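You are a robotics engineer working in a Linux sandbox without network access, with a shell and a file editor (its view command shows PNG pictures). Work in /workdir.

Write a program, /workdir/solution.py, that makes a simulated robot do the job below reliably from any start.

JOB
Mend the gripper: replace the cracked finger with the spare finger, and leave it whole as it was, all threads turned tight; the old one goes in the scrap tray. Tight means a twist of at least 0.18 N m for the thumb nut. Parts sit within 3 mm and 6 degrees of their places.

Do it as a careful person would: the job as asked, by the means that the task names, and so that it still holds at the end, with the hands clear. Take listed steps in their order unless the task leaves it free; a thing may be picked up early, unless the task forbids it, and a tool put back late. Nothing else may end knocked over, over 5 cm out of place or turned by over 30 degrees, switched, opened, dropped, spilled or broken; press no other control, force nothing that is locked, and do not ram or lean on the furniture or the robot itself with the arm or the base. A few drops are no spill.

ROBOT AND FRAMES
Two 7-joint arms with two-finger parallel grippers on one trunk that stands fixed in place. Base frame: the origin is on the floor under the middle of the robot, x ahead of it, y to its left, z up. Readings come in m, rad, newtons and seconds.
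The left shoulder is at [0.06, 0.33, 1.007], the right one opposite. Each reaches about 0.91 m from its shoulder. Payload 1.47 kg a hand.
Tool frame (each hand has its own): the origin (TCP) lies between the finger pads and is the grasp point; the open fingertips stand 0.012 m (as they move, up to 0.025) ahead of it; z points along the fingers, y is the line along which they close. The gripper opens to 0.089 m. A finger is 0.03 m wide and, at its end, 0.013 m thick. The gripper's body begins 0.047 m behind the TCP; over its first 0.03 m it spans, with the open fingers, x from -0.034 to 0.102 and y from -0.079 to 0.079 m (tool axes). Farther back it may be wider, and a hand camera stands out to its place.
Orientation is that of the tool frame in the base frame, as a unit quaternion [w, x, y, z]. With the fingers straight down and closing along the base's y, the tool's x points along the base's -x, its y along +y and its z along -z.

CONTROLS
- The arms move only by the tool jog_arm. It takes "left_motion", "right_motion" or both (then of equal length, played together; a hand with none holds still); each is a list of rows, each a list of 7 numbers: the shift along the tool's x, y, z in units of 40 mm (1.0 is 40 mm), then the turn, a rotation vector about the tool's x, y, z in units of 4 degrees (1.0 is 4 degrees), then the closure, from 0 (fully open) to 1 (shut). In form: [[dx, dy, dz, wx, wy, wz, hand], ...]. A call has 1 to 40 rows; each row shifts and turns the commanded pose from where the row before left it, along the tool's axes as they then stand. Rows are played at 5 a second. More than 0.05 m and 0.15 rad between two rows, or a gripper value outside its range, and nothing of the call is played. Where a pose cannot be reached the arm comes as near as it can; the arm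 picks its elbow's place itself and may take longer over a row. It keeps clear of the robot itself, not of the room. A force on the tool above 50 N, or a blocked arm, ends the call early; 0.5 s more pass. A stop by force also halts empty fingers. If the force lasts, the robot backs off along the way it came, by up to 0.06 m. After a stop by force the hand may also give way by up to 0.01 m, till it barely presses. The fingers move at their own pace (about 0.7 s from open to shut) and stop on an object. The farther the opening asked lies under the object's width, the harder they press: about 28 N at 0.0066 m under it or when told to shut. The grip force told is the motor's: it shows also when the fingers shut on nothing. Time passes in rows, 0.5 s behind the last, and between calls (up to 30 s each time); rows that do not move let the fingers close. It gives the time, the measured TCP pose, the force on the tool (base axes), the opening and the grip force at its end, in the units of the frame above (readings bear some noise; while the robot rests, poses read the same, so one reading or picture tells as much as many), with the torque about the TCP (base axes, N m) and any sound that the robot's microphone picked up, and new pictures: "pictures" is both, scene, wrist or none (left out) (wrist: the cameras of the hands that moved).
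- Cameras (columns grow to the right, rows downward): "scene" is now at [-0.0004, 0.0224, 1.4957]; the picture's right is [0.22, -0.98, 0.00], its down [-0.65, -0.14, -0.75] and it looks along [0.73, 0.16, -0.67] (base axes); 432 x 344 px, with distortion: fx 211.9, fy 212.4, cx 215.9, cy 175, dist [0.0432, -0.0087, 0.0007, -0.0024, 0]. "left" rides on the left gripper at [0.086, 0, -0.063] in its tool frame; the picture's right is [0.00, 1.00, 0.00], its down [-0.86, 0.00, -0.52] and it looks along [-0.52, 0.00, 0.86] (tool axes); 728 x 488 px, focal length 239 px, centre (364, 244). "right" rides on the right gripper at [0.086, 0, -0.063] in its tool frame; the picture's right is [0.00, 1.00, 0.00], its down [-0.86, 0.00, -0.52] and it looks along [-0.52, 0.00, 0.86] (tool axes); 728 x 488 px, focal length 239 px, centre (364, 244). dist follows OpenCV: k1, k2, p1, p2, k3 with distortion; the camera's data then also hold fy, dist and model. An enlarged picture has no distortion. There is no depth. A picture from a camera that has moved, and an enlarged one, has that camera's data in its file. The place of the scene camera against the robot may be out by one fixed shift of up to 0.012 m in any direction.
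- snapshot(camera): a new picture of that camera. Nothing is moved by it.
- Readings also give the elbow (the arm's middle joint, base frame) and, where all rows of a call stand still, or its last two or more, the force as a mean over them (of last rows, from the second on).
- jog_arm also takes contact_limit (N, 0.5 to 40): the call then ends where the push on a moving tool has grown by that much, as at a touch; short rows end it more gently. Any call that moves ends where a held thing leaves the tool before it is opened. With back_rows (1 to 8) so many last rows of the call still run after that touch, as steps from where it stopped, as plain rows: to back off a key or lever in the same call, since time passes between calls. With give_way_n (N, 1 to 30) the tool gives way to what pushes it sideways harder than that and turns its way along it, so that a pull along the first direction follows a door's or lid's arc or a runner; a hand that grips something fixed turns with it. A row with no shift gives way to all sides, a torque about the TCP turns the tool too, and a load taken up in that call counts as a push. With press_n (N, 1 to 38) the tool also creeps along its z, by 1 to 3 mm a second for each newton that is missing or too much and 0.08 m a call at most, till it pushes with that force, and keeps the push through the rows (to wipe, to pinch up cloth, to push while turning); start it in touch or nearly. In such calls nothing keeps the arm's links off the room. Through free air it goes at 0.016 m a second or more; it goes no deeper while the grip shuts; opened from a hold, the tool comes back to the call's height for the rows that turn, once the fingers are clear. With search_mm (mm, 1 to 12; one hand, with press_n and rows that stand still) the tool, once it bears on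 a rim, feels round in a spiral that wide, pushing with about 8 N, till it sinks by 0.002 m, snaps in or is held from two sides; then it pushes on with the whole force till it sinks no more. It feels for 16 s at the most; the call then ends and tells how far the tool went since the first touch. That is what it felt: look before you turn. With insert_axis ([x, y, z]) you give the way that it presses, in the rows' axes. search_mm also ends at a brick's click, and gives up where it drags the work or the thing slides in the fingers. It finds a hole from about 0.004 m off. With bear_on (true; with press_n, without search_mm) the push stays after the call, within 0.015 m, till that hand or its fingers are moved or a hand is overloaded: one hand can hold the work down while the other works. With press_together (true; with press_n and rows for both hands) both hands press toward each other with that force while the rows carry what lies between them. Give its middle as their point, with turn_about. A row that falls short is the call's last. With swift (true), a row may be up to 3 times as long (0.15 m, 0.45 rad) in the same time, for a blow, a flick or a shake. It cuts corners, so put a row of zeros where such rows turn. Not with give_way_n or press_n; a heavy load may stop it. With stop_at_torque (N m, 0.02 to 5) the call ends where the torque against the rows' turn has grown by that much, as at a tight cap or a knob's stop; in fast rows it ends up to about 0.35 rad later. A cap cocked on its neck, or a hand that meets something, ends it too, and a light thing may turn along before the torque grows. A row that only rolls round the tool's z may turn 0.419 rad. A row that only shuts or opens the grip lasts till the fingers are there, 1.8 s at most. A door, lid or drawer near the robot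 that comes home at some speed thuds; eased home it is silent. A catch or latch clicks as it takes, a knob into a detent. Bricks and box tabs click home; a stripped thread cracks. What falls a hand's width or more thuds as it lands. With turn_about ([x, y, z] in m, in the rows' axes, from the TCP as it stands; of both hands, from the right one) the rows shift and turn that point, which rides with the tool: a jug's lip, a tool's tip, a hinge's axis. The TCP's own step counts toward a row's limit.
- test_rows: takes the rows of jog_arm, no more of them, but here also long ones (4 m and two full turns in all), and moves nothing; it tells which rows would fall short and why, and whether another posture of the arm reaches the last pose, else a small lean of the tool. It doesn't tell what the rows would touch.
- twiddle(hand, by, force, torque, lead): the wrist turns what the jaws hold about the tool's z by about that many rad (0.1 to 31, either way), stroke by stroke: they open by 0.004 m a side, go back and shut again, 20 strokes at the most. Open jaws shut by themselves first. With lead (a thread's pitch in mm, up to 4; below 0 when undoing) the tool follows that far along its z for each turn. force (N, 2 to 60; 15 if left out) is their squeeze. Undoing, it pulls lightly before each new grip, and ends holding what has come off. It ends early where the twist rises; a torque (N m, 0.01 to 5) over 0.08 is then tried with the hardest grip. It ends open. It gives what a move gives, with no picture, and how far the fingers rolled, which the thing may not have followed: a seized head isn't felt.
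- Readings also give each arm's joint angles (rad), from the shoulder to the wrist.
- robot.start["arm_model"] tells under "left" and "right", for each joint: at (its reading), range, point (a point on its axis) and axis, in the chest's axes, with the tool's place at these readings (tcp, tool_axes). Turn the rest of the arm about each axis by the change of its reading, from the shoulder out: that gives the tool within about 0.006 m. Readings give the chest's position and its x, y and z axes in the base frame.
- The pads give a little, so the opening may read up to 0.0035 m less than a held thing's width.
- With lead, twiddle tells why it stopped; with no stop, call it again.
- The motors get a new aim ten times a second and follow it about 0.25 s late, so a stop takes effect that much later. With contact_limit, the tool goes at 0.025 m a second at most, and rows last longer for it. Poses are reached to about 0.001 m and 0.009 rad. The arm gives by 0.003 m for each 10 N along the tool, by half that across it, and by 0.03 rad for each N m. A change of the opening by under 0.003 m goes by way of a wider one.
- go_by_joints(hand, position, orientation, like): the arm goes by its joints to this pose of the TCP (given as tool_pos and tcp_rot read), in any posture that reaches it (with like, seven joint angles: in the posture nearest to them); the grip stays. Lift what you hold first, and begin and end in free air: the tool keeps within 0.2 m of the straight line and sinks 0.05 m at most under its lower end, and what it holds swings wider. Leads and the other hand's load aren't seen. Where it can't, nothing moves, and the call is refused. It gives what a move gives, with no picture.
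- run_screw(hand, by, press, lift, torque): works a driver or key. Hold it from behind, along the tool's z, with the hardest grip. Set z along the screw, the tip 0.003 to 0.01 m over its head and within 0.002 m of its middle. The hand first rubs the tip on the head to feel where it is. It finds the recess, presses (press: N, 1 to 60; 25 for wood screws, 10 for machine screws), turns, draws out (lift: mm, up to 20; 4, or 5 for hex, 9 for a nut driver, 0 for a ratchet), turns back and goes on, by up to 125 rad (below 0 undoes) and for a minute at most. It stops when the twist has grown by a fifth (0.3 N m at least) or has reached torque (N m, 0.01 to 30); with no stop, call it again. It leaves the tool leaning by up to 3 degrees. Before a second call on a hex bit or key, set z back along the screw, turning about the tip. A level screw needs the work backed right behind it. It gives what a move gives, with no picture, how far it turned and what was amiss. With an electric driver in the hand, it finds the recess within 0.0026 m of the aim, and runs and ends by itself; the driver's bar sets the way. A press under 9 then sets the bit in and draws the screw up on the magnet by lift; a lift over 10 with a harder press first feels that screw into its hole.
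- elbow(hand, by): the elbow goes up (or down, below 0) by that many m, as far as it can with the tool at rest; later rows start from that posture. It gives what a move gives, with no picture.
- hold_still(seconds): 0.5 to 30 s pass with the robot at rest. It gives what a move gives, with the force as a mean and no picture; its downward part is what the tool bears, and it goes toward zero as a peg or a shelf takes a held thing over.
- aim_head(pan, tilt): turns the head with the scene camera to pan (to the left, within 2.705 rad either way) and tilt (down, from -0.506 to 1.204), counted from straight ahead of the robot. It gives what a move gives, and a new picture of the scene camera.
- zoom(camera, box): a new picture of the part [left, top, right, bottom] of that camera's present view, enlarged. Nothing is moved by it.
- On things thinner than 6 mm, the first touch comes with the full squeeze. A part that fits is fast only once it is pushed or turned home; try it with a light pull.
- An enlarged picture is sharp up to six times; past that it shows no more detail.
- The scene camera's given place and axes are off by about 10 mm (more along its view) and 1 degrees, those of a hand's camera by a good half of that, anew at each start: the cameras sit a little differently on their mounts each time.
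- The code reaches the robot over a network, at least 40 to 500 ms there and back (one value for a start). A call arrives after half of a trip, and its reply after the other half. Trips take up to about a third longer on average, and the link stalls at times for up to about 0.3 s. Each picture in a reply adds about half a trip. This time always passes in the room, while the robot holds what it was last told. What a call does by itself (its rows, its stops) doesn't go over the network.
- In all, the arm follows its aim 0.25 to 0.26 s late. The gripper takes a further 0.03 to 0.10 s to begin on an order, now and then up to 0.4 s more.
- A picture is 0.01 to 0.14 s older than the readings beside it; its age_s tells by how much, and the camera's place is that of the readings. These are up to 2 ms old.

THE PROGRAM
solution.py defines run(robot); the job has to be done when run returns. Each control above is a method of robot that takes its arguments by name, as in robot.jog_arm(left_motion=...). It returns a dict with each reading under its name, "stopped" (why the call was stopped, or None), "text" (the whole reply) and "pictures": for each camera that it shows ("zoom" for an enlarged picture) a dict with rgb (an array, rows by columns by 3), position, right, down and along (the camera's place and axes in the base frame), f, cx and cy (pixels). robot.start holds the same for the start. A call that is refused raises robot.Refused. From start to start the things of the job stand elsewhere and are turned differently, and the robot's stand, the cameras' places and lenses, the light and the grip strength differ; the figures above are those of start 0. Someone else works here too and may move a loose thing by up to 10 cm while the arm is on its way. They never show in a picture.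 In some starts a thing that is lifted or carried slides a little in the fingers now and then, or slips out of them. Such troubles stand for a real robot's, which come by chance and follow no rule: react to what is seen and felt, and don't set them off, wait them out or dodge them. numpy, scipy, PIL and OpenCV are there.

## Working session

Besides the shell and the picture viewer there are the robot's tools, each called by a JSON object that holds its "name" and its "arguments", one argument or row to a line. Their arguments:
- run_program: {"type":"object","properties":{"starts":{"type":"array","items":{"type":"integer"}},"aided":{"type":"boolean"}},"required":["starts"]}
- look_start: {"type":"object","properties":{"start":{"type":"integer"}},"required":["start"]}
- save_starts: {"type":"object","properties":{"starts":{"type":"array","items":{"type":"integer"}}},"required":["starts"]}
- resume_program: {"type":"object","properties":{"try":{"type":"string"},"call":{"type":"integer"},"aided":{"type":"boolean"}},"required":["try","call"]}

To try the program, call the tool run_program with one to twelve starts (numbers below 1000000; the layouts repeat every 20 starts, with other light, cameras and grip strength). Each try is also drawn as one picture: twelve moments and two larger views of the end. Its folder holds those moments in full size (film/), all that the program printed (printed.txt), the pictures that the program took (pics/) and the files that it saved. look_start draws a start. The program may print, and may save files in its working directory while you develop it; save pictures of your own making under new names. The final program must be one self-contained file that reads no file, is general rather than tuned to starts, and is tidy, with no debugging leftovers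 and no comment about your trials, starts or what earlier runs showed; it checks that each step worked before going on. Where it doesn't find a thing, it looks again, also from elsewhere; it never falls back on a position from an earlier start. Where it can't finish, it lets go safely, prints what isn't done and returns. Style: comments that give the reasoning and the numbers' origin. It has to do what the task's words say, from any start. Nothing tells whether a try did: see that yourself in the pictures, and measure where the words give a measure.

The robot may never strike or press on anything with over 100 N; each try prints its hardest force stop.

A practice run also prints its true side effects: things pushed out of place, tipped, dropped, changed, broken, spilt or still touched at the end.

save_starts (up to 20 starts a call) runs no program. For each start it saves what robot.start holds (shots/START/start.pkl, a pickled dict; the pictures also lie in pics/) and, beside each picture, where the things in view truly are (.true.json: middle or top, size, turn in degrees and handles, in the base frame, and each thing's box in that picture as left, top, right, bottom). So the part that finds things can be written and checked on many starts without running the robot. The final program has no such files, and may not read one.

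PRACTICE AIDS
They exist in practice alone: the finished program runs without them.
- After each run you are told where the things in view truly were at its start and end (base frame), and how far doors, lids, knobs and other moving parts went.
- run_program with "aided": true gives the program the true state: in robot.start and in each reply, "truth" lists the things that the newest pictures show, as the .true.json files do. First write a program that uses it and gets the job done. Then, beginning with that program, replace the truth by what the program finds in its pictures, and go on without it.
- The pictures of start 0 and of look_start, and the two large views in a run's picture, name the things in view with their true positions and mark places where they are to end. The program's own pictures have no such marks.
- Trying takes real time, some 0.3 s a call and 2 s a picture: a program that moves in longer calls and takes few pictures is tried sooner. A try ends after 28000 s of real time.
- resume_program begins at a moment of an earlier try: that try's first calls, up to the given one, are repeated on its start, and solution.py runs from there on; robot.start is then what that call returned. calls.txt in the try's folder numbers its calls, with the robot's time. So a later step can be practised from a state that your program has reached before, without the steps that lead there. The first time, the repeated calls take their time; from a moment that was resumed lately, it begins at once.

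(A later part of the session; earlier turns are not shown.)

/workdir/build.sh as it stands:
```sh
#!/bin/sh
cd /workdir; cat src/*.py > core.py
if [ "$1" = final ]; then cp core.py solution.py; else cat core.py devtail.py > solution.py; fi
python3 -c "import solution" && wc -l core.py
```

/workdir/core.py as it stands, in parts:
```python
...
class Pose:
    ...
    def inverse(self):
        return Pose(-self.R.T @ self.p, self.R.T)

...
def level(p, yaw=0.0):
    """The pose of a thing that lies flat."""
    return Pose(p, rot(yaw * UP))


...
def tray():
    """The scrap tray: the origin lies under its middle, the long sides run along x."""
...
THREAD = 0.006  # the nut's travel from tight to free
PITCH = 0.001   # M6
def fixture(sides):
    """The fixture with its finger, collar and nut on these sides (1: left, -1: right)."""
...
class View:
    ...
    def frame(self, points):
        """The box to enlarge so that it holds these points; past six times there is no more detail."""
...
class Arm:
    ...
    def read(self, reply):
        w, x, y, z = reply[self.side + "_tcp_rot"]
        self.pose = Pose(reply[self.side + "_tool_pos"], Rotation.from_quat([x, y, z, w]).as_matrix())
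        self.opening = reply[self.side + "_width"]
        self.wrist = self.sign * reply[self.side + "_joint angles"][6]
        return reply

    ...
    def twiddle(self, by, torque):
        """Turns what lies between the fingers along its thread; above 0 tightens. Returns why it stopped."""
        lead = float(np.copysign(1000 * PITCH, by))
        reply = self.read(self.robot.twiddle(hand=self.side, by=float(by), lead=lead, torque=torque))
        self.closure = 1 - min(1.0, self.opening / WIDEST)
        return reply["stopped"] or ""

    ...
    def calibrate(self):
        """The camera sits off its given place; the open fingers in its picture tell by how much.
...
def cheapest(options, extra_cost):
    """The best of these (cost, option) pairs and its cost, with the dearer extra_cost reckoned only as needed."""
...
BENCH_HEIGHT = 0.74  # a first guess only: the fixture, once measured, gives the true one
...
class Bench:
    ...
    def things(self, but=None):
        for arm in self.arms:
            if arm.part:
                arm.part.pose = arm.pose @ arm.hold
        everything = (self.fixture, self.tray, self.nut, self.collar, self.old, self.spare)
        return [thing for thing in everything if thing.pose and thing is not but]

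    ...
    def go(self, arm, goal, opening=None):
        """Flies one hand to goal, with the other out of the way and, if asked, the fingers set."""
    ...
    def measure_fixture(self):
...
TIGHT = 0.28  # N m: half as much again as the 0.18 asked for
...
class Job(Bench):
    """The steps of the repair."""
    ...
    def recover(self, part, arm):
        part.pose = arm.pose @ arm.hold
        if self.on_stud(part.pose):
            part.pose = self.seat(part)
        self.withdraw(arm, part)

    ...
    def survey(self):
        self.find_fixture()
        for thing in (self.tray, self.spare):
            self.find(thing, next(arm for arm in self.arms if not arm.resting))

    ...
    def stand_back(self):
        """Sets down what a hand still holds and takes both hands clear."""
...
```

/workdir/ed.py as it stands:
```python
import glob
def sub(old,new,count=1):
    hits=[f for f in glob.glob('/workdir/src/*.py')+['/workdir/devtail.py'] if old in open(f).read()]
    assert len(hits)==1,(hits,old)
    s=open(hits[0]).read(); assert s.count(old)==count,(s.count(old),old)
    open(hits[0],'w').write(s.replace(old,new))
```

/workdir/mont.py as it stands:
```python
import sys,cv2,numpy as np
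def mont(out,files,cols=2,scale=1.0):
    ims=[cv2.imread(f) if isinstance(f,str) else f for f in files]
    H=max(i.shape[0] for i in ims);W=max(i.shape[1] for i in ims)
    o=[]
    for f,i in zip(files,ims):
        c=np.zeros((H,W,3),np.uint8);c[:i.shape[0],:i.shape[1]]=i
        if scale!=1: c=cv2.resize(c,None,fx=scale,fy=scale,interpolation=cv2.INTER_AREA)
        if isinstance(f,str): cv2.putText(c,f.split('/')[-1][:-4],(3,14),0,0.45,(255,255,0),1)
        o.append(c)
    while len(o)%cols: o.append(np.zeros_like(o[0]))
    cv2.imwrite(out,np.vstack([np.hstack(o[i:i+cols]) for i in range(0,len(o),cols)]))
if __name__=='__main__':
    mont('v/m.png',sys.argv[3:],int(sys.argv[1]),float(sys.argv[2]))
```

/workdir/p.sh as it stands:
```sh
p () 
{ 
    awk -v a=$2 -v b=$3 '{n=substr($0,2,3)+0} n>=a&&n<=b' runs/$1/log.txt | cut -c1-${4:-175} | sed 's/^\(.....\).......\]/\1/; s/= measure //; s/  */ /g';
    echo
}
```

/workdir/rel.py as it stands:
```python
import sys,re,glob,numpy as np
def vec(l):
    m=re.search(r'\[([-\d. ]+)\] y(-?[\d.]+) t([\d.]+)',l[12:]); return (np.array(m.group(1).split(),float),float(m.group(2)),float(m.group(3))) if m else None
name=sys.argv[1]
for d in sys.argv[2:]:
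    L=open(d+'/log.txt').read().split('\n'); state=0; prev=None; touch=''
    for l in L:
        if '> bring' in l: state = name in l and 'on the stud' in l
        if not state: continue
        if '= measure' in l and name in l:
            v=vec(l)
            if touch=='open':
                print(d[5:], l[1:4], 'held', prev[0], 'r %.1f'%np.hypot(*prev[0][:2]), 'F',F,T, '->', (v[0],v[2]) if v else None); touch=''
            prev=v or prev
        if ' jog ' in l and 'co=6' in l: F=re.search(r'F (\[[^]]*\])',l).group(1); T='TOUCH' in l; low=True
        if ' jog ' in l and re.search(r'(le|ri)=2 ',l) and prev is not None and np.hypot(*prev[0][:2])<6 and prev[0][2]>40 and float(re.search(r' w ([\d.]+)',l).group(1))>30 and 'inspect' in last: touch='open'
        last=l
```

```bash
cd /workdir; python3 summ.py runs/035_* | cut -c1-700; python3 rel.py "thumb nut" runs/035_* | sed 's/array//; s/  */ /g' | cut -c1-140
```

```text
035_start115 204 none@12:spa tw-14 tw-14 tw-5. T@43(z98) T@46(z98) T@49(z100) none@55:tray P:colL none@70:tray P:craR T@91(z34) P:spaR T@108(z28) P:spaL T@124(z85) WIGGLE@127  P:colL P:thuL OFF@160 [ 4.4 -1.9 -0.1] 0.007 T@166(z100) tw14. tw14. tw8.0! tw0.4! | gri0.90 spa0.82 thu0.79 col0.77 cra0.74 tray0.40
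035_start116 233 tw-14 tw-14 tw-8.  RECOVER@44 tilt@52:thu180 P:colR tilt@62:thu180 none@64:spa T@66(z28) P:craR P:thuR/23 tilt@88:thu180 tilt@92:thu180 none@98:col none@100:spa tilt@101:thu97 tilt@111:thu90 P:thuR/23 tilt@114:thu90 P:thuR/23 tilt@116:thu90 tilt@120:thu90 none@125:col none@127:spa P:spaR P:spaR P:colR T@176(z87) SLID@179[-2.  -0.1  1.4]3 P:thuR tw14. tw14. tw7.8! tw0.0! | gri0.91 spa0.72 thu0.80 col0.81 cra0.81 tray0.44
035_start119 181 tw-14 tw-14 tw-9. T@41(z99) T@44(z100) P:colR P:craL P:spaR T@103(z82) WIGGLE@106  P:colR P:thuR tw14. tw14. tw7.8! tw0.0! | gri0.90 spa0.78 thu0.78 col0.90 cra0.82 tray0.42
035_start120 195 tw-14 tw-14 tw-5. T@41(z98) T@44(z98) T@47(z99) P:colL P:craL P:spaL P:spaR T@108(z99) T@114(z79) WIGGLE@117  P:colL OFF@142 [ 0.7 -0.6 -4.4] 0.0 P:thuL T@156(z101) SLID@159[-1.4  0.   0.2]0 tw14. tw14. tw8.0! tw0.0! | gri0.90 spa0.65 thu0.83 col0.96 cra0.81 tray0.43
035_start121 173 tw-14 tw-14 tw-7. T@39(z100) none@46:spa P:colL none@61:thu P:craL P:spaR T@95(z80) WIGGLE@98  P:colL P:thuL tw14. tw14. tw8.0! tw0.3! | gri0.89 spa0.79 thu0.73 col0.78 cra0.85 tray0.43
035_start122 198 tw-14 tw-14 tw-6. T@43(z100) T@46(z98) none@53:spa P:colR none@68:thu P:craL P:spaR none@105:col P:spaR T@120(z81) WIGGLE@123  P:colR P:thuR T@160(z102) tw14. tw14. tw7.8! tw0.3! | gri0.88 spa0.68 thu0.87 col0.86 cra0.84 tray0.43
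035_start123 188 tw-14 tw-14 tw-5. T@41(z99) T@44(z99) T@47(z98) T@50(z98) T@59(z99) P:colR P:craL P:spaR T@115(z83) WIGGLE@118  P:colR OFF@137 [ 1.8 -1.1 4. ] 0.005 P:thuR T@154(z101) tw14. tw14. tw7.8! tw0.3! | gri0.89 spa0.75 thu0.70 col0.92 cra0.81 tray0.37
035_start124 189 tw-14 tw-14 tw-7. T@41(z97) P:colR P:craL P:spaR P:spaR T@112(z81) WIGGLE@115  P:colR P:thuR tw14. tw14. tw8.0! tw0.0! | gri0.90 spa0.83 thu0.79 col0.89 cra0.86 tray0.56
035_start125 178 none@12:spa tw-14 tw-14 tw-7. T@43(z100) P:colL none@63:tray T@66(z28) P:craL T@81(z33) P:spaL OFF@87 [ 3.3 -2.3 -2. ] 0.005 T@96(z84) WIGGLE@99  P:colL P:colL T@123(z88) P:thuL OFF@132 [4.5 0.4 1. ] 0.004 tw14. tw14. tw7.8! tw0.2! | gri0.88 spa0.79 thu0.88 col0.85 cra0.82 tray0.42
035_start126 178 tw-14 tw-14 tw-7. T@41(z99) T@44(z100) P:colL none@70:spa P:craL P:spaL P:spaL T@104(z76) P:colL T@122(z90) P:thuL T@140(z103) tw14. tw14. tw8.0! tw0.0! | gri0.89 spa0.83 thu0.34 col0.96 cra0.86 tray0.54
035_start127 216 tw-14 tw-14 tw-7. T@43(z100) P:colR P:craR P:spaR RECOVER@89  P:spaR T@108(z81) WIGGLE@111  P:colR SLID@129[ 0.8 -0.1 -2.9]-1 T@130(z97) T@136(z98) T@142(z97) T@148(z99) T@154(z100) P:thuR T@180(z100) tw14. tw14. tw7.8! tw0.0! | gri0.91 spa0.76 thu0.81 col0.84 cra0.85 tray0.44
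035_start128 204 none@12:spa none@14:spa tw-14 tw-14 tw-5. T@47(z99) T@50(z99) T@53(z99) P:colR P:craL OFF@80 [ 3.9 -3.  1.3] 0.012 P:spaR none@109:thu none@111:col P:spaR T@126(z77) P:colR T@144(z101) P:thuR T@167(z101) tw14. tw14. tw8.7! tw0.3! | gri0.90 spa0.79 thu0.73 col0.87 cra0.78 tray0.44
035_start115 173 held [-0.1 -0.1 74.1] r 0.1 F [ 0 -2 0] True -> (([ 0. , -0.1, 74.4]), 0.3)
035_start116 200 held [-0.3 -0.1 73.9] r 0.3 F [0 2 3] False -> (([-0.2, 0. , 74.1]), 0.1)
035_start119 148 held [-0.2 -0.1 74. ] r 0.2 F [3 0 1] False -> (([-0. , 0.1, 74.2]), 0.2)
035_start120 163 held [-0.2 -0. 74. ] r 0.2 F [0 0 0] True -> (([-0.1, -0. , 74.2]), 0.2)
035_start121 142 held [-0.1 -0.1 74. ] r 0.1 F [-3 2 2] False -> (([-0. , -0.1, 74.1]), 0.1)
035_start122 167 held [-0.3 -0.1 74. ] r 0.3 F [1 1 0] True -> (([-0.2, -0. , 74.2]), 0.2)
035_start123 161 held [-0.2 0. 74. ] r 0.2 F [-4 -1 1] True -> (([ 0.2, 0. , 74.8]), 0.3)
035_start124 158 held [-0.2 -0.1 74. ] r 0.2 F [1 4 1] False -> (([-0. , -0. , 74.2]), 0.2)
035_start125 147 held [-0.2 -0. 74. ] r 0.2 F [-1 2 1] False -> (([ 0. , -0. , 74.2]), 0.1)
035_start126 147 held [-0.1 -0. 74.1] r 0.1 F [0 0 1] True -> (([-0.1, -0.1, 74.3]), 0.1)
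035_start127 187 held [-0.1 -0.4 75.6] r 0.4 F [ 0 1 -4] True -> (([ 0.2, -0.2, 74. ]), 0.1)
035_start128 174 held [-0.1 0.2 75.8] r 0.2 F [ 1 1 -3] True -> (([-0.4, 0.1, 71.8]), 0.5)
```

```bash
cd /workdir && . ./p.sh; p 035_start127 122 166 200 | sed 's/ q \[[^]]*\]//' | grep -v "calibrate\|> find\|gripper" | cut -c1-130
```

```text
[122 349.6] right collar 1.00 [ 60.2 -204. 0.8] y30.7 t0.1
[123 354.1] jog r ri=19 co=6 [ 60.1 -205.7 24.9] y30.5 t179.9 F [0 0 0] w 38.4 
[124 355.3] jog r ri=2 [ 60.1 -205.4 25.1] y30.5 t179.9 F [0 0 0] w 21.7 
[125 356.8] jog r ri=5 co=6 [ 59.8 -204.7 34.7] y30.5 t179.9 F [0 0 0] w 21.7 
[125 356.8] > place right on the stud
[125 356.8] > deliver right on the stud
[126 356.8] right collar 1.00 [ 59.8 -204.8 8.3] y30.5 t1.3
[126 356.8] = inspect right True [ 0.1 0.1 26.4] pitch 1.2
[127 360.4] jog r ri=14 [ -2.1 -0.4 110.2] y0.4 t178.6 F [ 0 0 -1] w 21.7 
[129 360.4] right collar 1.00 [-0.5 -0.6 85.9] y0.4 t1.0
[129 360.4] = inspect right True [ 0.9 0. 23.5] pitch 0.4
[130 363.4] jog r ri=15 co=6 [-0.7 1.3 96.8] y-0.4 t179.7 F [-1 0 1] w 21.7 stopped in row 11 (right hand): TOUCH
[133 364.4] right collar 1.00 [-0.5 0.7 73.2] y-0.4 t0.9
[133 364.4] = inspect right True [ 0.1 0.1 24.2] pitch 1.1
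[134 366.5] jog r ri=6 co=6 [ -1.1 0.8 108.2] y-0.4 t179.7 F [0 0 0] w 21.7 
[135 366.5] right collar 0.98 [-1. 0.7 83.8] y-0.4 t1.0
[135 366.5] = inspect right True [-0. 0.1 24.3] pitch 1.2
[136 369.1] jog r ri=14 co=6 [-0.5 -0.1 97.9] y0.1 t178.8 F [-1 0 0] w 21.7 stopped in row 10 (right hand): TOUCH
[139 370.1] right collar 0.98 [ 0.3 0.3 73.5] y0.1 t0.1
[139 370.1] = inspect right True [-0. 0.1 24.4] pitch 1.2
[140 372.1] jog r ri=6 co=6 [ -0.4 -0.1 108.2] y0.1 t178.8 F [0 0 0] w 21.7 
[141 372.1] right collar 1.00 [ 0.1 -0.3 83.8] y0.1 t0.1
[141 372.1] = inspect right True [-0. 0.1 24.4] pitch 1.2
[142 374.8] jog r ri=14 co=6 [ 0.4 0.5 97. ] y0.1 t178.9 F [0 1 0] w 21.7 stopped in row 10 (right hand): TOUCH
[145 375.8] right collar 1.00 [ 1.3 0.5 74.5] y0.1 t0.9
[145 375.8] = inspect right True [ 1. 0. 23.5] pitch 0.3
[146 377.8] jog r ri=6 co=6 [ -0.9 -0.7 110.2] y0.1 t178.8 F [1 0 1] w 21.7 
[147 377.8] right collar 1.00 [-0.3 -0.6 86. ] y0.1 t0.3
[147 377.8] = inspect right True [ 0.1 0.1 24.2] pitch 1.0
[148 380.6] jog r ri=16 co=6 [-0.1 0. 98.6] y-0.0 t178.7 F [0 0 1] w 21.7 stopped in row 10 (right hand): TOUCH
[151 381.6] right collar 1.00 [ 0.2 0.9 73.7] y-0.1 t0.2
[151 381.6] = inspect right True [-0. 0.1 24.4] pitch 1.2
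[152 383.6] jog r ri=6 co=6 [ -1.7 -0.1 108.9] y-0.0 t178.7 F [-1 0 0] w 21.7 
[153 383.6] right collar 1.00 [-1.2 -0.2 84.5] y-0.1 t0.2
[153 383.6] = inspect right True [-0. 0.1 24.4] pitch 1.2
[154 386.3] jog r ri=15 co=6 [ 1.9 1.7 99.9] y-0.0 t178.7 F [1 0 1] w 21.7 stopped in row 10 (right hand): TOUCH
[157 387.4] right collar 0.98 [ 2.4 1.4 74.6] y-0.1 t0.1
[157 387.4] = inspect right True [-0.1 0.1 24.4] pitch 1.2
[158 389.4] jog r ri=6 co=6 [ 1.7 1.4 109.8] y-0.0 t178.7 F [0 0 0] w 21.7 
[159 389.4] right collar 0.98 [ 2.1 1.3 85.4] y-0.1 t0.2
[159 389.4] = inspect right True [-0.1 0.1 24.4] pitch 1.2
[160 390.7] jog r ri=3 [ -1.7 -0.7 111.5] y-0.1 t178.8 F [-1 0 -1] w 21.7 
[162 390.7] right collar 1.00 [ 0.5 0. 86.8] y-0.1 t0.6
[162 390.7] = inspect right True [ 0.5 0. 23.9] pitch 0.7
[163 394.7] jog r ri=16 co=6 [-0.5 -0.6 83. ] y-0.0 t179.3 F [0 0 3] w 21.7 
[165 394.7] right collar 0.84 [-1.1 -0.7 59.1] y-0.1 t3.5
[165 394.7] = inspect right True [-0.7 0.1 24.9] pitch 4.2
[166 396.1] jog r ri=2 [-0.1 -0.8 81.6] y-0.0 t179.3 F [0 0 0] w 35.6 
```

```bash
cd /workdir && grep -n "collar 1.00\|collar 0.9" runs/035_start124/log.txt | head -8 | cut -c1-110; ls runs/035_start124/pics | sed -n 1,200p | grep png | tr '\n' ' ' | cut -c1-900
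```

```text
000_left.png 000_right.png 000_scene.png 001_zoom.png 002_zoom.png 003_zoom.png 004_zoom.png 005_zoom.png 011_left.png 012_zoom.png 013_left.png 014_left.png 015_zoom.png 022_zoom.png 023_zoom.png 028_zoom.png 029_zoom.png 037_zoom.png 038_zoom.png 046_zoom.png 047_zoom.png 055_zoom.png 057_zoom.png 058_zoom.png 063_zoom.png 065_zoom.png 066_zoom.png 071_zoom.png 073_zoom.png 074_zoom.png 075_zoom.png 079_zoom.png 085_zoom.png 086_zoom.png 091_zoom.png 093_left.png 094_zoom.png 098_zoom.png 099_left.png 104_zoom.png 108_zoom.png 109_zoom.png 112_zoom.png 113_zoom.png 114_zoom.png 118_zoom.png 120_zoom.png 125_zoom.png 127_zoom.png 128_zoom.png 131_zoom.png 132_zoom.png 136_zoom.png 137_zoom.png 140_zoom.png 141_zoom.png 145_zoom.png 149_zoom.png 152_zoom.png 153_zoom.png 155_zoom.png 156_zoom.png 159_zoom.png 160_zoom.png 163_zoom.png 168_zoom.png 170_zoom.png 171_zoom.png 173_zoom.png 1
```

```bash
cd /workdir && P=runs/035_start124/pics; python3 mont.py 3 0.66 $P/055_zoom.png $P/057_zoom.png $P/063_zoom.png $P/066_zoom.png $P/125_zoom.png $P/141_zoom.png
```

```text
(no output)
```

View /workdir/v/m.png

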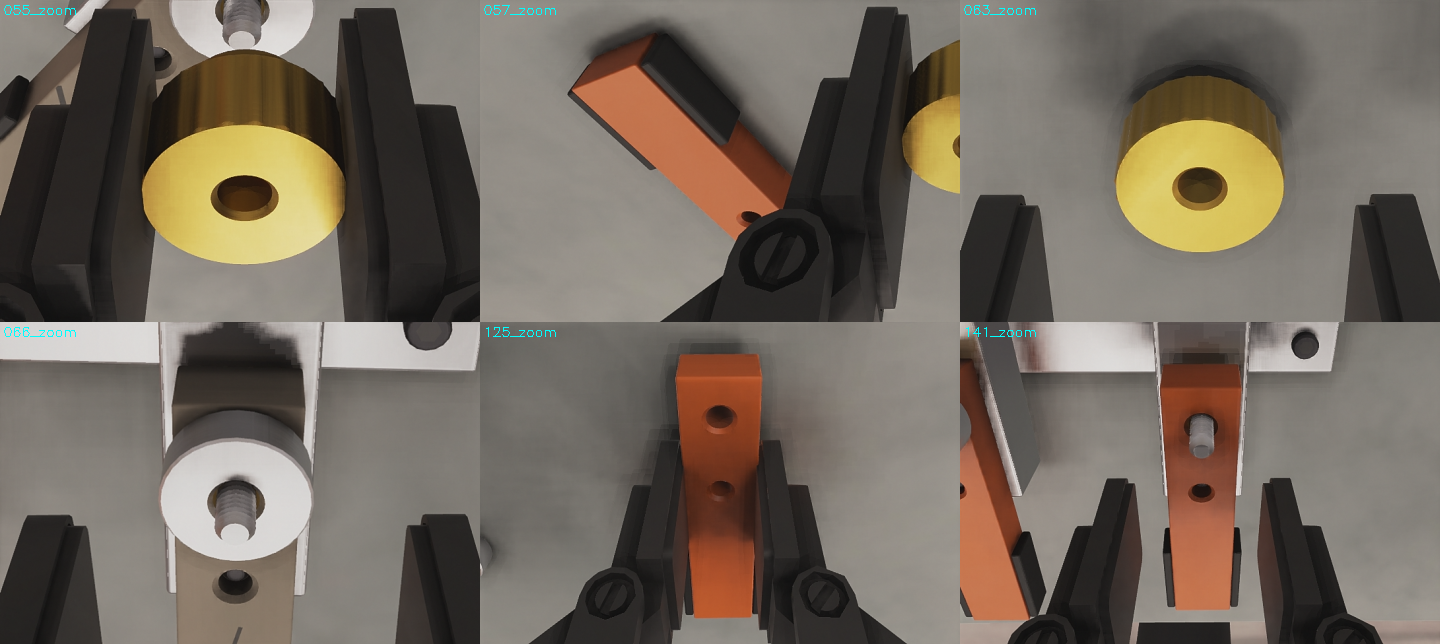

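{"name": "run_program", "arguments": {
  "starts": [129,130,131,132,133,134,135,136,137,138,139,145]
}}

```text
start 129: the program ran to its end; ended at 620 s after 213 calls; force stops 0; side effects: none; picture: runs/036_start129/film.png
truly, at the start (base frame, m): orange finger middle [0.62, 0.036, 0.794], turned -90.0 degrees; clamp collar middle [0.657, 0.036, 0.804], turned -90.0 degrees; spare finger middle [0.718, -0.199, 0.746], turned 125.0 degrees; clamp collar middle [0.657, -0.036, 0.804], turned -90.0 degrees; thumb nut middle [0.657, 0.036, 0.817], turned -90.0 degrees; thumb nut middle [0.657, -0.036, 0.817], turned -90.0 degrees; cracked finger middle [0.621, -0.036, 0.794], turned -90.0 degrees; scrap tray top [0.66, 0.24, 0.744], turned 90.0 degrees; scrap tray middle [0.66, 0.24, 0.754], turned -90.0 degrees
truly, at the end (base frame, m): orange finger middle [0.62, 0.036, 0.794], turned -90.0 degrees; spare finger middle [0.621, -0.036, 0.794], turned -90.0 degrees; clamp collar middle [0.657, -0.036, 0.804], turned -73.0 degrees; thumb nut middle [0.657, 0.036, 0.817], turned -90.0 degrees; thumb nut middle [0.657, -0.036, 0.817], turned -90.0 degrees; cracked finger middle [0.667, 0.241, 0.75], turned -90.0 degrees; scrap tray top [0.66, 0.24, 0.744], turned 90.0 degrees; scrap tray middle [0.66, 0.24, 0.754], turned -90.0 degrees
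The gripper is mended.

start 130: the program ran to its end; ended at 645 s after 210 calls; force stops 0; side effects: none; picture: runs/036_start130/film.png
truly, at the start (base frame, m): orange finger middle [0.62, 0.036, 0.794], turned -90.0 degrees; clamp collar middle [0.657, 0.036, 0.804], turned -90.0 degrees; spare finger middle [0.596, -0.26, 0.746], turned -83.0 degrees; clamp collar middle [0.657, -0.036, 0.804], turned -90.0 degrees; thumb nut middle [0.657, 0.036, 0.817], turned -90.0 degrees; thumb nut middle [0.657, -0.036, 0.817], turned -90.0 degrees; cracked finger middle [0.621, -0.036, 0.794], turned -90.0 degrees; scrap tray top [0.66, 0.24, 0.744], turned 90.0 degrees; scrap tray middle [0.66, 0.24, 0.754], turned -90.0 degrees
truly, at the end (base frame, m): orange finger middle [0.62, 0.036, 0.794], turned -90.0 degrees; spare finger middle [0.621, -0.036, 0.794], turned -90.0 degrees; clamp collar middle [0.656, -0.035, 0.804], turned -91.0 degrees; thumb nut middle [0.657, 0.036, 0.817], turned -90.0 degrees; thumb nut middle [0.657, -0.036, 0.817], turned -21.0 degrees; cracked finger middle [0.662, 0.239, 0.75], turned -90.0 degrees; scrap tray top [0.66, 0.24, 0.744], turned 90.0 degrees; scrap tray middle [0.66, 0.24, 0.754], turned -90.0 degrees
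The gripper is mended.

start 131: the program ran to its end; ended at 581 s after 199 calls; force stops 0; side effects: none; picture: runs/036_start131/film.png
truly, at the start (base frame, m): orange finger middle [0.671, 0.036, 0.794], turned -90.0 degrees; clamp collar middle [0.707, 0.036, 0.804], turned -90.0 degrees; spare finger middle [0.584, -0.113, 0.746], turned -107.0 degrees; clamp collar middle [0.707, -0.036, 0.804], turned -90.0 degrees; thumb nut middle [0.707, 0.036, 0.817], turned -90.0 degrees; thumb nut middle [0.707, -0.036, 0.817], turned -90.0 degrees; cracked finger middle [0.671, -0.036, 0.794], turned -90.0 degrees; scrap tray top [0.71, 0.24, 0.744], turned 90.0 degrees
truly, at the end (base frame, m): orange finger middle [0.671, 0.036, 0.794], turned -90.0 degrees; spare finger middle [0.671, -0.036, 0.794], turned -90.0 degrees; clamp collar middle [0.708, -0.036, 0.804], turned -93.0 degrees; thumb nut middle [0.707, 0.036, 0.817], turned -90.0 degrees; thumb nut middle [0.707, -0.036, 0.817], turned -116.0 degrees; cracked finger middle [0.711, 0.24, 0.75], turned -90.0 degrees; scrap tray top [0.71, 0.24, 0.744], turned 90.0 degrees
The gripper is mended.

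start 132: the program ran to its end; ended at 617 s after 177 calls; force stops 0; side effects: none; picture: runs/036_start132/film.png
truly, at the start (base frame, m): orange finger middle [0.621, 0.086, 0.794], turned -90.0 degrees; clamp collar middle [0.657, 0.086, 0.804], turned -90.0 degrees; spare finger middle [0.574, -0.115, 0.746], turned -42.0 degrees; clamp collar middle [0.657, 0.014, 0.804], turned -90.0 degrees; thumb nut middle [0.657, 0.086, 0.817], turned -90.0 degrees; thumb nut middle [0.657, 0.014, 0.817], turned -90.0 degrees; cracked finger middle [0.621, 0.014, 0.794], turned -90.0 degrees; scrap tray top [0.66, 0.29, 0.744], turned 90.0 degrees; scrap tray middle [0.66, 0.29, 0.754], turned -90.0 degrees
truly, at the end (base frame, m): orange finger middle [0.621, 0.086, 0.794], turned -90.0 degrees; spare finger middle [0.621, 0.014, 0.794], turned -90.0 degrees; clamp collar middle [0.657, 0.014, 0.804], turned -107.0 degrees; thumb nut middle [0.657, 0.014, 0.817], turned 107.0 degrees; cracked finger middle [0.659, 0.289, 0.75], turned -90.0 degrees; scrap tray top [0.66, 0.29, 0.744], turned 90.0 degrees; scrap tray middle [0.66, 0.29, 0.754], turned -90.0 degrees
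The gripper is mended.

start 133: the program ran to its end; ended at 564 s after 171 calls; force stops 0; side effects: none; picture: runs/036_start133/film.png
truly, at the start (base frame, m): orange finger middle [0.621, -0.064, 0.794], turned -90.0 degrees; clamp collar middle [0.657, -0.064, 0.804], turned -90.0 degrees; spare finger middle [0.552, -0.017, 0.746], turned 14.0 degrees; clamp collar middle [0.657, -0.136, 0.804], turned -90.0 degrees; thumb nut middle [0.657, -0.064, 0.817], turned -90.0 degrees; thumb nut middle [0.657, -0.136, 0.817], turned -90.0 degrees; cracked finger middle [0.621, -0.136, 0.794], turned -90.0 degrees; scrap tray top [0.66, 0.14, 0.744], turned 90.0 degrees; scrap tray middle [0.66, 0.14, 0.754], turned -90.0 degrees
truly, at the end (base frame, m): orange finger middle [0.621, -0.064, 0.794], turned -90.0 degrees; spare finger middle [0.621, -0.136, 0.794], turned -90.0 degrees; clamp collar middle [0.657, -0.136, 0.804], turned -62.0 degrees; thumb nut middle [0.657, -0.064, 0.817], turned -90.0 degrees; thumb nut middle [0.657, -0.136, 0.817], turned -180.0 degrees; cracked finger middle [0.662, 0.139, 0.75], turned -90.0 degrees; scrap tray top [0.66, 0.14, 0.744], turned 90.0 degrees
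The gripper is mended.

start 134: the program ran to its end; ended at 640 s after 219 calls; force stops 0; side effects: none; picture: runs/036_start134/film.png
truly, at the start (base frame, m): orange finger middle [0.62, 0.036, 0.794], turned -90.0 degrees; clamp collar middle [0.657, 0.036, 0.804], turned -90.0 degrees; spare finger middle [0.701, -0.208, 0.746], turned 104.0 degrees; clamp collar middle [0.657, -0.036, 0.804], turned -90.0 degrees; thumb nut middle [0.657, 0.036, 0.817], turned -90.0 degrees; thumb nut middle [0.657, -0.036, 0.817], turned -90.0 degrees; cracked finger middle [0.621, -0.036, 0.794], turned -90.0 degrees; scrap tray top [0.66, 0.24, 0.744], turned 90.0 degrees; scrap tray middle [0.66, 0.24, 0.754], turned -90.0 degrees
truly, at the end (base frame, m): orange finger middle [0.62, 0.036, 0.794], turned -90.0 degrees; spare finger middle [0.62, -0.035, 0.794], turned -90.0 degrees; clamp collar middle [0.657, -0.035, 0.804], turned -71.0 degrees; thumb nut middle [0.657, 0.036, 0.817], turned -90.0 degrees; thumb nut middle [0.657, -0.036, 0.817], turned -152.0 degrees; cracked finger middle [0.665, 0.244, 0.75], turned -90.0 degrees; scrap tray top [0.66, 0.24, 0.744], turned 90.0 degrees; scrap tray middle [0.66, 0.24, 0.754], turned -90.0 degrees
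The gripper is mended.

start 135: the program ran to its end; ended at 692 s after 245 calls; force stops 0; side effects: none; picture: runs/036_start135/film.png
truly, at the start (base frame, m): orange finger middle [0.62, 0.136, 0.794], turned -90.0 degrees; clamp collar middle [0.657, 0.136, 0.804], turned -90.0 degrees; spare finger middle [0.621, -0.16, 0.746], turned 76.0 degrees; clamp collar middle [0.657, 0.064, 0.804], turned -90.0 degrees; thumb nut middle [0.657, 0.136, 0.817], turned -90.0 degrees; thumb nut middle [0.657, 0.064, 0.817], turned -90.0 degrees; cracked finger middle [0.62, 0.064, 0.794], turned -90.0 degrees; scrap tray top [0.538, 0.062, 0.744], turned 1.0 degrees; scrap tray middle [0.538, 0.062, 0.754], turned -179.0 degrees
truly, at the end (base frame, m): orange finger middle [0.62, 0.136, 0.794], turned -90.0 degrees; clamp collar middle [0.657, 0.136, 0.804], turned -90.0 degrees; spare finger middle [0.621, 0.064, 0.794], turned -90.0 degrees; clamp collar middle [0.658, 0.064, 0.804], turned -135.0 degrees; thumb nut middle [0.657, 0.136, 0.817], turned -90.0 degrees; thumb nut middle [0.657, 0.064, 0.817], turned 29.0 degrees; cracked finger middle [0.538, 0.063, 0.75], turned 1.0 degrees; scrap tray top [0.538, 0.062, 0.744], turned 1.0 degrees
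Searching, as the thumb nut slipped out.
The gripper is mended.

start 136: the program ran to its end; ended at 653 s after 206 calls; force stops 0; side effects: none; picture: runs/036_start136/film.png
truly, at the start (base frame, m): orange finger middle [0.464, -0.413, 0.794], turned -135.0 degrees; clamp collar middle [0.49, -0.439, 0.804], turned -135.0 degrees; spare finger middle [0.425, -0.362, 0.746], turned 147.0 degrees; clamp collar middle [0.439, -0.49, 0.804], turned -135.0 degrees; thumb nut middle [0.49, -0.439, 0.817], turned -135.0 degrees; thumb nut middle [0.439, -0.49, 0.817], turned -135.0 degrees; cracked finger middle [0.413, -0.464, 0.794], turned -135.0 degrees; scrap tray top [0.636, -0.297, 0.744], turned 45.0 degrees; scrap tray middle [0.636, -0.297, 0.754], turned -135.0 degrees
truly, at the end (base frame, m): orange finger middle [0.464, -0.413, 0.794], turned -135.0 degrees; clamp collar middle [0.49, -0.439, 0.804], turned -135.0 degrees; spare finger middle [0.413, -0.465, 0.794], turned -135.0 degrees; clamp collar middle [0.44, -0.49, 0.804], turned -111.0 degrees; thumb nut middle [0.49, -0.439, 0.817], turned -135.0 degrees; thumb nut middle [0.439, -0.49, 0.817], turned -171.0 degrees; cracked finger middle [0.636, -0.293, 0.75], turned -135.0 degrees; scrap tray top [0.637, -0.297, 0.744], turned 45.0 degrees; scrap tray middle [0.637, -0.297, 0.754], turned -135.0 degrees
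Searching, as the spare finger slipped out.
The gripper is mended.

start 137: the program ran to its end; ended at 578 s after 179 calls; force stops 0; side effects: none; picture: runs/036_start137/film.png
truly, at the start (base frame, m): orange finger middle [0.62, 0.036, 0.794], turned -90.0 degrees; clamp collar middle [0.657, 0.036, 0.804], turned -90.0 degrees; spare finger middle [0.56, -0.244, 0.746], turned -147.0 degrees; clamp collar middle [0.657, -0.036, 0.804], turned -90.0 degrees; thumb nut middle [0.657, 0.036, 0.817], turned -90.0 degrees; thumb nut middle [0.657, -0.036, 0.817], turned -90.0 degrees; cracked finger middle [0.621, -0.036, 0.794], turned -90.0 degrees; scrap tray top [0.66, 0.24, 0.744], turned 90.0 degrees; scrap tray middle [0.66, 0.24, 0.754], turned -90.0 degrees
truly, at the end (base frame, m): orange finger middle [0.62, 0.036, 0.794], turned -90.0 degrees; spare finger middle [0.62, -0.036, 0.794], turned -90.0 degrees; clamp collar middle [0.657, -0.035, 0.804], turned -94.0 degrees; thumb nut middle [0.657, 0.036, 0.817], turned -90.0 degrees; thumb nut middle [0.657, -0.036, 0.817], turned -172.0 degrees; cracked finger middle [0.664, 0.24, 0.75], turned -90.0 degrees; scrap tray top [0.66, 0.24, 0.744], turned 90.0 degrees; scrap tray middle [0.66, 0.24, 0.754], turned -90.0 degrees
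The gripper is mended.

start 138: the program ran to its end; ended at 651 s after 237 calls; force stops 0; side effects: none; picture: runs/036_start138/film.png
truly, at the start (base frame, m): orange finger middle [0.62, 0.036, 0.794], turned -90.0 degrees; clamp collar middle [0.657, 0.036, 0.804], turned -90.0 degrees; spare finger middle [0.672, -0.193, 0.746], turned 80.0 degrees; clamp collar middle [0.657, -0.036, 0.804], turned -90.0 degrees; thumb nut middle [0.657, 0.036, 0.817], turned -90.0 degrees; thumb nut middle [0.657, -0.036, 0.817], turned -90.0 degrees; cracked finger middle [0.621, -0.036, 0.794], turned -90.0 degrees; scrap tray top [0.66, 0.24, 0.744], turned 90.0 degrees
truly, at the end (base frame, m): orange finger middle [0.62, 0.036, 0.794], turned -90.0 degrees; spare finger middle [0.621, -0.036, 0.794], turned -90.0 degrees; clamp collar middle [0.657, -0.036, 0.804], turned -94.0 degrees; thumb nut middle [0.657, 0.036, 0.817], turned -90.0 degrees; thumb nut middle [0.657, -0.036, 0.817], turned 138.0 degrees; cracked finger middle [0.661, 0.242, 0.75], turned -90.0 degrees; scrap tray top [0.66, 0.24, 0.744], turned 90.0 degrees; scrap tray middle [0.66, 0.24, 0.754], turned -90.0 degrees
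Searching, as the thumb nut slipped out.
The gripper is mended.

start 139: the program ran to its end; ended at 574 s after 179 calls; force stops 0; side effects: none; picture: runs/036_start139/film.png
truly, at the start (base frame, m): orange finger middle [0.62, 0.036, 0.794], turned -90.0 degrees; clamp collar middle [0.657, 0.036, 0.804], turned -90.0 degrees; spare finger middle [0.698, -0.152, 0.746], turned -111.0 degrees; clamp collar middle [0.657, -0.036, 0.804], turned -90.0 degrees; thumb nut middle [0.657, 0.036, 0.817], turned -90.0 degrees; thumb nut middle [0.657, -0.036, 0.817], turned -90.0 degrees; cracked finger middle [0.621, -0.036, 0.794], turned -90.0 degrees; scrap tray top [0.66, 0.24, 0.744], turned 90.0 degrees; scrap tray middle [0.66, 0.24, 0.754], turned -90.0 degrees
truly, at the end (base frame, m): orange finger middle [0.62, 0.036, 0.794], turned -90.0 degrees; spare finger middle [0.62, -0.036, 0.794], turned -90.0 degrees; clamp collar middle [0.657, -0.036, 0.804], turned -69.0 degrees; thumb nut middle [0.657, 0.036, 0.817], turned -90.0 degrees; thumb nut middle [0.657, -0.036, 0.817], turned -142.0 degrees; cracked finger middle [0.658, 0.24, 0.75], turned -90.0 degrees; scrap tray top [0.66, 0.24, 0.744], turned 90.0 degrees; scrap tray middle [0.66, 0.24, 0.754], turned -90.0 degrees
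The gripper is mended.

start 145: the program ran to its end; ended at 600 s after 179 calls; force stops 0; side effects: none; picture: runs/036_start145/film.png
truly, at the start (base frame, m): orange finger middle [0.413, 0.464, 0.794], turned -45.0 degrees; clamp collar middle [0.439, 0.49, 0.804], turned -45.0 degrees; spare finger middle [0.643, 0.377, 0.746], turned -144.0 degrees; clamp collar middle [0.49, 0.439, 0.804], turned -45.0 degrees; thumb nut middle [0.439, 0.49, 0.817], turned -45.0 degrees; thumb nut middle [0.49, 0.439, 0.817], turned -45.0 degrees; cracked finger middle [0.464, 0.413, 0.794], turned -45.0 degrees; scrap tray top [0.379, 0.396, 0.744], turned -134.0 degrees; scrap tray middle [0.379, 0.396, 0.754], turned 46.0 degrees
truly, at the end (base frame, m): orange finger middle [0.413, 0.464, 0.794], turned -45.0 degrees; clamp collar middle [0.439, 0.49, 0.804], turned -45.0 degrees; spare finger middle [0.464, 0.414, 0.794], turned -45.0 degrees; clamp collar middle [0.491, 0.439, 0.804], turned -82.0 degrees; thumb nut middle [0.439, 0.49, 0.817], turned -45.0 degrees; thumb nut middle [0.49, 0.439, 0.817], turned -121.0 degrees; cracked finger middle [0.37, 0.386, 0.75], turned -135.0 degrees; scrap tray top [0.379, 0.396, 0.744], turned -134.0 degrees; scrap tray middle [0.379, 0.396, 0.754], turned 46.0 degrees
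The gripper is mended.
```

```bash
cd /workdir; python3 summ.py runs/036_* | cut -c1-600 | sed 's/ tw-14 tw-14//; s/tw14. tw14. //'
```

```text
036_start129 213 tw-7. P:colR P:craL OFF@65 [-3.9 1.5 1.8] 0.01 P:spaR none@100:thu none@102:col none@106:thu none@108:col P:spaR T@123(z103) T@129(z84) WIGGLE@132  P:colR T@152(z104) P:thuR T@175(z102) tw7.8! tw0.0! | gri0.91 spa0.71 thu0.86 col0.81 cra0.86 tray0.43
036_start130 210 none@12:spa none@14:spa OFF@35 [-0.4 -3.8 3.3] 0.001 tw-8. OFF@52 [-0.1 -0.4 5.1] 0.004 none@57:spa P:colR P:craL P:spaR T@115(z102) T@121(z100) T@127(z82) WIGGLE@130  P:colR T@149(z100) P:thuR T@172(z100) tw8.0! tw0.0! OFF@209 [ 1.7 -1.2 -4. ] 0.016 | gri0.85 spa0.64 thu0.83 col0.81 cra0.84 tray0.44
036_start131 199 tw-5. T@41(z99) T@44(z99) T@47(z99) T@50(z100) T@59(z100) none@66:spa P:colR OFF@72 [-4.1 3.2 -0.1] 0.003 P:colR P:craL OFF@108 [-1.7 0.8 -5.1] 0.002 P:spaR OFF@113 [2.6 0.1 3.7] 0.008 T@122(z81) WIGGLE@125  P:colR P:thuR tw8.1! tw0.0! | gri0.91 spa0.77 thu0.79 col0.86 cra0.94 tray0.38
036_start132 177 tw-7. T@39(z100) P:colL P:craL P:spaR OFF@80 [ 1.9 2.8 -3.6] 0.008 T@92(z102) T@98(z82) WIGGLE@101  P:colL P:thuL T@139(z101) tw8.4! tw0.0! | gri0.87 spa0.73 thu0.73 col0.78 cra0.88 tray0.45
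036_start133 171 tw-6. T@41(z98) T@44(z98) P:colR P:craL P:spaR P:colR P:thuR T@133(z101) tw7.7! tw0.0! | gri0.87 spa0.75 thu0.86 col0.83 cra0.77 tray0.50
036_start134 219 none@12:spa none@14:spa tw-6. T@47(z99) T@50(z99) P:colR none@71:thu P:craL P:spaR OFF@96 [-2. -2.7 -3.1] 0.007 none@107:thu none@109:col P:spaR P:colR T@141(z102) T@147(z100) T@153(z102) T@159(z102) P:thuR OFF@179 [ 2.7 -1.9 3.2] 0.009 tw7.8! tw0.2! | gri0.91 spa0.76 thu0.89 col0.88 cra0.75 tray0.49
036_start135 245 none@12:spa tw-7. T@43(z98)  RECOVER@49 tilt@57:thu180 P:colL OFF@66 [ 4. -0.8 3.7] 0.009 none@67:tray tilt@68:thu180 T@71(z27) P:craR P:thuR/23 tilt@96:thu180 tilt@100:thu179 none@106:col none@109:spa tilt@110:thu98 tilt@114:thu90 P:thuR OFF@115 [-4.7 -9.3 5.4] 0.437 tilt@119:thu90 tilt@123:thu91 none@129:col none@132:spa tilt@133:thu30 P:spaR none@151:thu P:spaL P:colL SLID@189[0.5 0.  2.1]-0 P:thuL T@207(z102) tw8.0! tw0.2! | gri0.88 spa0.78 thu0.79 col0.92 cra0.81 tray0.41
036_start136 206 tw-7. T@41(z99) P:colR none@62:spa T@64(z26) P:craR P:spaR SLID@96[ 0.  -0.3 10.1]-7 P:spaR T@111(z110)  RECOVER@118 P:spaR T@134(z75) P:colR P:thuR T@170(z101) tw7.6! tw0.2! | gri0.88 spa0.78 thu0.73 col0.84 cra0.84 tray0.44
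036_start137 179 none@12:spa OFF@13 [ 0.4 -4.6 -2.3] 0.009 tw-8.off none@45:spa P:colR P:craL OFF@66 [-1.8 3.4 3.9] 0.006 P:spaR P:spaR T@102(z82) WIGGLE@105  P:colR P:thuR T@141(z101) tw7.8! tw0.0! | gri0.90 spa0.80 thu0.85 col0.87 cra0.79 tray0.32
036_start138 237 tw-6. T@41(z98) T@44(z98) P:colR P:craL P:spaR OFF@93 [ 1.5 -4.5 1.7] 0.004 none@100:thu none@103:col P:spaR P:colR P:thuR  RECOVER@151 tilt@159:thu180 P:thuR/23 tilt@162:thu180 tilt@166:thu179 tilt@167:thu179 tilt@169:thu98 tilt@171:thu97 tilt@175:thu90 P:thuR tilt@177:thu90 tilt@181:thu90 tilt@182:thu90 tilt@184:thu30 P:thuR tw7.8! tw0.3! | gri0.90 spa0.82 thu0.80 col0.77 cra0.81 tray0.42
036_start139 179 tw-8. T@39(z99) T@42(z99) P:colR P:craL OFF@69 [ 4.8 -0.9 2.1] 0.004 P:spaR T@98(z83) WIGGLE@101  P:colR P:colR P:thuR OFF@132 [-1.  3.3 -3.1] 0.007 T@141(z103) tw7.8! tw0.0! | gri0.90 spa0.76 thu0.88 col0.83 cra0.88 tray0.42
036_start145 179 none@12:spa none@14:spa tw-8. T@45(z99) P:colL P:craL P:spaL T@99(z81) WIGGLE@102 OFF@107 [-5.2 -1.7 -9.4] 0.021 P:colL T@121(z86) P:thuL T@139(z100) tw7.8! tw0.0! | gri0.91 spa0.76 thu0.84 col0.88 cra0.88 tray0.43
```

```bash
cd /workdir && cp -r src src_ok036 && python3 - <<'E'
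from ed import sub
# --- shapes
sub('''# The robot's own hand, in its tool frame.
''','''# The robot's own hand, in its tool frame: from its description and, for the details, its camera's pictures.
''')
sub('''    """The edges of an upright cylinder: two chamfered rims, and the flanks where it turns from view."""''',
    '''    """The edges of an upright cylinder: the middles of its chamfered rims, and the flanks where it turns from view."""''')
# --- pictures
sub('''    """Colour change per pixel, squashed to 0..1 so that faint and strong edges count alike."""''',
    '''    """Colour change per pixel, squashed to 0..1 so that faint and strong edges count alike (noise is about 1)."""''')
sub('''    doubt holds three shifts and three turns. The grid is 1 mm fine; a wide one is done in rounds.
''','''    doubt holds three shifts and three turns. The grid is 1 mm fine; one of over 12000 poses (a third
    of a second's work) is done in rounds, coarse first.
''')
sub('''    for span in (0.0015, 0.001, 0.0007, 0.0005):
''','''    for span in (0.0015, 0.001, 0.0007, 0.0005):  # how far off an edge is sought: at first a little over the grid
''')
sub('''# Ranges of hue (degrees), saturation and brightness. The first two hardly change with the light.
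''','''# Ranges of hue (degrees), saturation and brightness, set wide round the colours of the things.
# The first two hardly change with the light.
''')
# --- arm
sub('''        That is typically 0.004 across its view and 0.007 along it, so the first search covers 0.03.
''','''        Its mount is good to about 0.006 and 0.01 rad; the first, coarse search covers five times that shift.
''')
sub('''        self.calibrated = share > 0.7
''','''        self.calibrated = share > SURE_FIT
''')
sub('''        """A cost that keeps planned poses off the arm's limits and off what has failed; infinite beyond the limits."""
''','''        """A cost that keeps planned poses off the arm's limits and off what has failed; infinite beyond the limits.

        Two misses near a pose make it dearer than a detour by way of the bench.
        """
''')
sub('''        """Goes through these poses, step far in each row. Tells whether nothing stopped it."""
''','''        """Goes through these poses, step far in each row. Tells whether nothing stopped it.

        A row may turn by 0.15 at most, and a call has 40 rows at most.
        """
''')
sub('''        if abs(self.opening - width + 0.001) < 0.004:
''','''        if abs(self.opening - width + 0.001) < 0.004:  # the reading may be 0.0035 under the width
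''')
# --- fit thresholds belong with the fitting
sub('''GOOD_FIT = 0.58      # share of an outline on edges: a true fit has about 0.9, a chance one under 0.45
SURE_FIT = 0.72
''','')
sub('''BENCH_HEIGHT = 0.74  # a first guess only: the fixture, once measured, gives the true one
''','''BENCH_HEIGHT = 0.74  # usual for a bench, and only a guess to search by: the fixture gives the true one
''')
sub('''# ---------------------------------------------------------------- pictures

''','''# ---------------------------------------------------------------- pictures

# The share of an outline that lies on edges is about 0.9 for a true fit and under 0.45 for a chance one.
GOOD_FIT, SURE_FIT = 0.58, 0.72
FAIR_SCORE = 0.25  # of a sweep: a thing in plain view scores about twice this, clutter about half

''')
sub('''                if score > 0.25:''','''                if score > FAIR_SCORE:''')
sub('''        self.fixture.pose = pose if score > 0.25 else None
        return score > 0.25
''','''        self.fixture.pose = pose if score > FAIR_SCORE else None
        return score > FAIR_SCORE
''')
sub('''        return pose if score > 0.25 else None''','''        return pose if score > FAIR_SCORE else None''')
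# --- terrain
sub('''        """A cost for how close the points come to anything; infinite within the least margin."""''',
    '''        """A cost for how close the points come to anything; infinite within the least margin, the arm's own error."""''')
sub('''def cheapest(options, extra_cost):
    """The best of these (cost, option) pairs and its cost, with the dearer extra_cost reckoned only as needed."""
''','''def cheapest(options, extra_cost):
    """The best of these (cost, option) pairs and its cost, with the dearer extra_cost reckoned only as needed.

    All costs are weighted to one scale: 0.25 is a blemish, 1 a real drawback (passing 0.003 from
    something, leaning by 0.3, gripping 0.01 too shallow), and infinity rules an option out.
    """
''')
# --- bench
sub('''        """For these poses, the heights that keep hand and load 0.009 over all that is known.

        Away from its start the hand also stays over the height of the tray: someone may have moved it.
''','''        """For these poses, the heights that keep hand and load 0.009 over all that is known within 0.012.

        That allows for the arm's lag and for a load that slides. Away from its start the hand also
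        stays over the height of the tray: someone may have moved it.
''')
sub('''        """Brings the hand's camera about 0.24 over a point of the bench, leaning out if that is beyond the arm."""''',
    '''        """Brings the hand's camera about 0.24 over a point of the bench, leaning out if that is beyond the arm.

        From there it sees about 0.25 to each side, at 1 mm a pixel.
        """''')
sub('''        """The ways in which a part may lie within a few mm of this pose."""
''','''        """The ways in which a part may lie within a few mm of this pose.

        One camera sees depth poorly, so the doubt is kept small wherever the stud or the bench fixes the part.
        """
''')
sub('''        middle = level((0, 0, BENCH_HEIGHT), bearing)((0.65, 0, 0))
''','''        middle = level((0, 0, BENCH_HEIGHT), bearing)((0.65, 0, 0))  # 0.5 round this is all the arms can reach
''')
sub('''        """Looks again at the loose things near the hand: one may have been moved to where it is to go."""''',
    '''        """Looks again at the loose things near the hand: one may have been moved, by 0.1 at most, into its way."""''')
sub('''    def measure_fixture(self):
        rough''','''    def measure_fixture(self):
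        """Measures the fixture from close by and sees which finger is the cracked one. Tells whether it was there."""
        rough''')
# --- job
sub('''            options = [(0.0, width + 0.016), (0.5, width + 0.007)]
''','''            options = [(0.0, width + 0.016), (0.5, width + 0.007)]  # at the least, 0.0035 of play on each side
''')
sub('''        """Poses in which the part may be set down, with their costs."""''',
    '''        """Poses in which the part may be set down, with their costs; in the tray, on its floor and near its middle."""''')
sub('''            return np.all(np.abs(self.tray.pose.inverse()(body)) < (0.074, 0.054, 0.028))
''','''            return np.all(np.abs(self.tray.pose.inverse()(body)) < (0.074, 0.054, 0.028))  # inside and under its rim
''')
sub('''        # Until it is clamped, a finger tips forward by 5 degrees and its hole stands 0.003 high.
''','''        # Until it is clamped, a finger tips forward by 5 degrees and its hole stands 0.003 high.
        # It is square to within 3 degrees once the dowel is in it.
''')
sub('''    def recover(self, part, arm):
        part.pose''','''    def recover(self, part, arm):
        """Looks for a part that has slipped out, first under the place where it was last held."""
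        part.pose''')
sub('''        return np.hypot(*offset.p[:2]) < 0.0012 and -2 * THREAD < offset.p[2] < 0.002 and offset.tilt < 0.06''',
    '''        return np.hypot(*offset.p[:2]) < 0.0012 and -2 * THREAD < offset.p[2] < 0.003 and offset.tilt < 0.06''')
sub('''        """Whether the thread holds a nut at this pose: it centres it. One that only rests on the stud topples."""
''','''        """Whether the thread holds a nut at this pose, centred and upright.

        The stud reaches only 0.002 into it, so a nut that rests on its chamfer, 0.002 aside, would topple.
        """
''')
sub('''                arm.twiddle(-min(15, 2 * np.pi * left / PITCH), 0.5)
''','''                arm.twiddle(-min(STROKES, 2 * np.pi * left / PITCH), LOOSEN)
''')
sub('''            stopped = arm.twiddle(min(15, 2 * np.pi * max(0.0, rise) / PITCH + 6), TIGHT)
''','''            stopped = arm.twiddle(min(STROKES, 2 * np.pi * (max(0.0, rise) / PITCH + 1)), TIGHT)  # a turn to spare
''')
sub('''TIGHT = 0.28  # N m: half as much again as the 0.18 asked for
''','''TIGHT = 0.28  # N m: half as much again as the 0.18 asked for
LOOSEN = 0.5  # N m: well over what a tight thumb nut holds
STROKES = 15  # rad: what twiddle turns in its 20 strokes
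''')
sub('''    def survey(self):
''','''    def survey(self):
        for arm in self.arms:
            arm.calibrate()
''')
sub('''    job = Job(robot)
    for arm in job.arms:
        arm.calibrate()
    steps = job.steps()
    try:
        while steps:
            steps[0][1]()
            steps.pop(0)
        print("The gripper is mended.")
    except (Trouble, robot.Refused) as why:
        print(f"Stopped, as {why}. Not done: {'; '.join(name for name, _ in steps)}.")
    job.stand_back()
''','''    job = Job(robot)
    steps = job.steps()
    for _ in range(2):  # after a setback the hands stand back and the step is begun once more
        try:
            while steps:
                steps[0][1]()
                steps.pop(0)
        except (Trouble, robot.Refused) as why:
            print(f"Stopped, as {why}.")
        job.stand_back()
    print(f"Not done: {'; '.join(name for name, _ in steps)}." if steps else "The gripper is mended.")
''')
E
./build.sh; python3 - <<'E'
import re,ast,collections
s=open('/workdir/core.py').read(); t=ast.parse(s)
names=[n.name for n in ast.walk(t) if isinstance(n,(ast.FunctionDef,ast.ClassDef))]+[x.id for n in t.body if isinstance(n,ast.Assign) for tt in n.targets for x in ast.walk(tt) if isinstance(x,ast.Name)]
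used=collections.Counter([n.id for n in ast.walk(t) if isinstance(n,ast.Name) and isinstance(n.ctx,ast.Load)]+[n.attr for n in ast.walk(t) if isinstance(n,ast.Attribute) and isinstance(n.ctx,ast.Load)])
print('unused',[n for n in names if not used[n] and not n.startswith('__')])
print('attrs never read',{n.attr for n in ast.walk(t) if isinstance(n,ast.Attribute) and isinstance(n.ctx,ast.Store) and not used[n.attr]})
print('long lines',[(i+1,len(l)) for i,l in enumerate(s.split('\n')) if len(l)>125])
E
```

```text
1603 core.py
unused ['run']
attrs never read set()
long lines [(315, 130), (470, 127), (1037, 127), (1256, 127), (1274, 127)]
```

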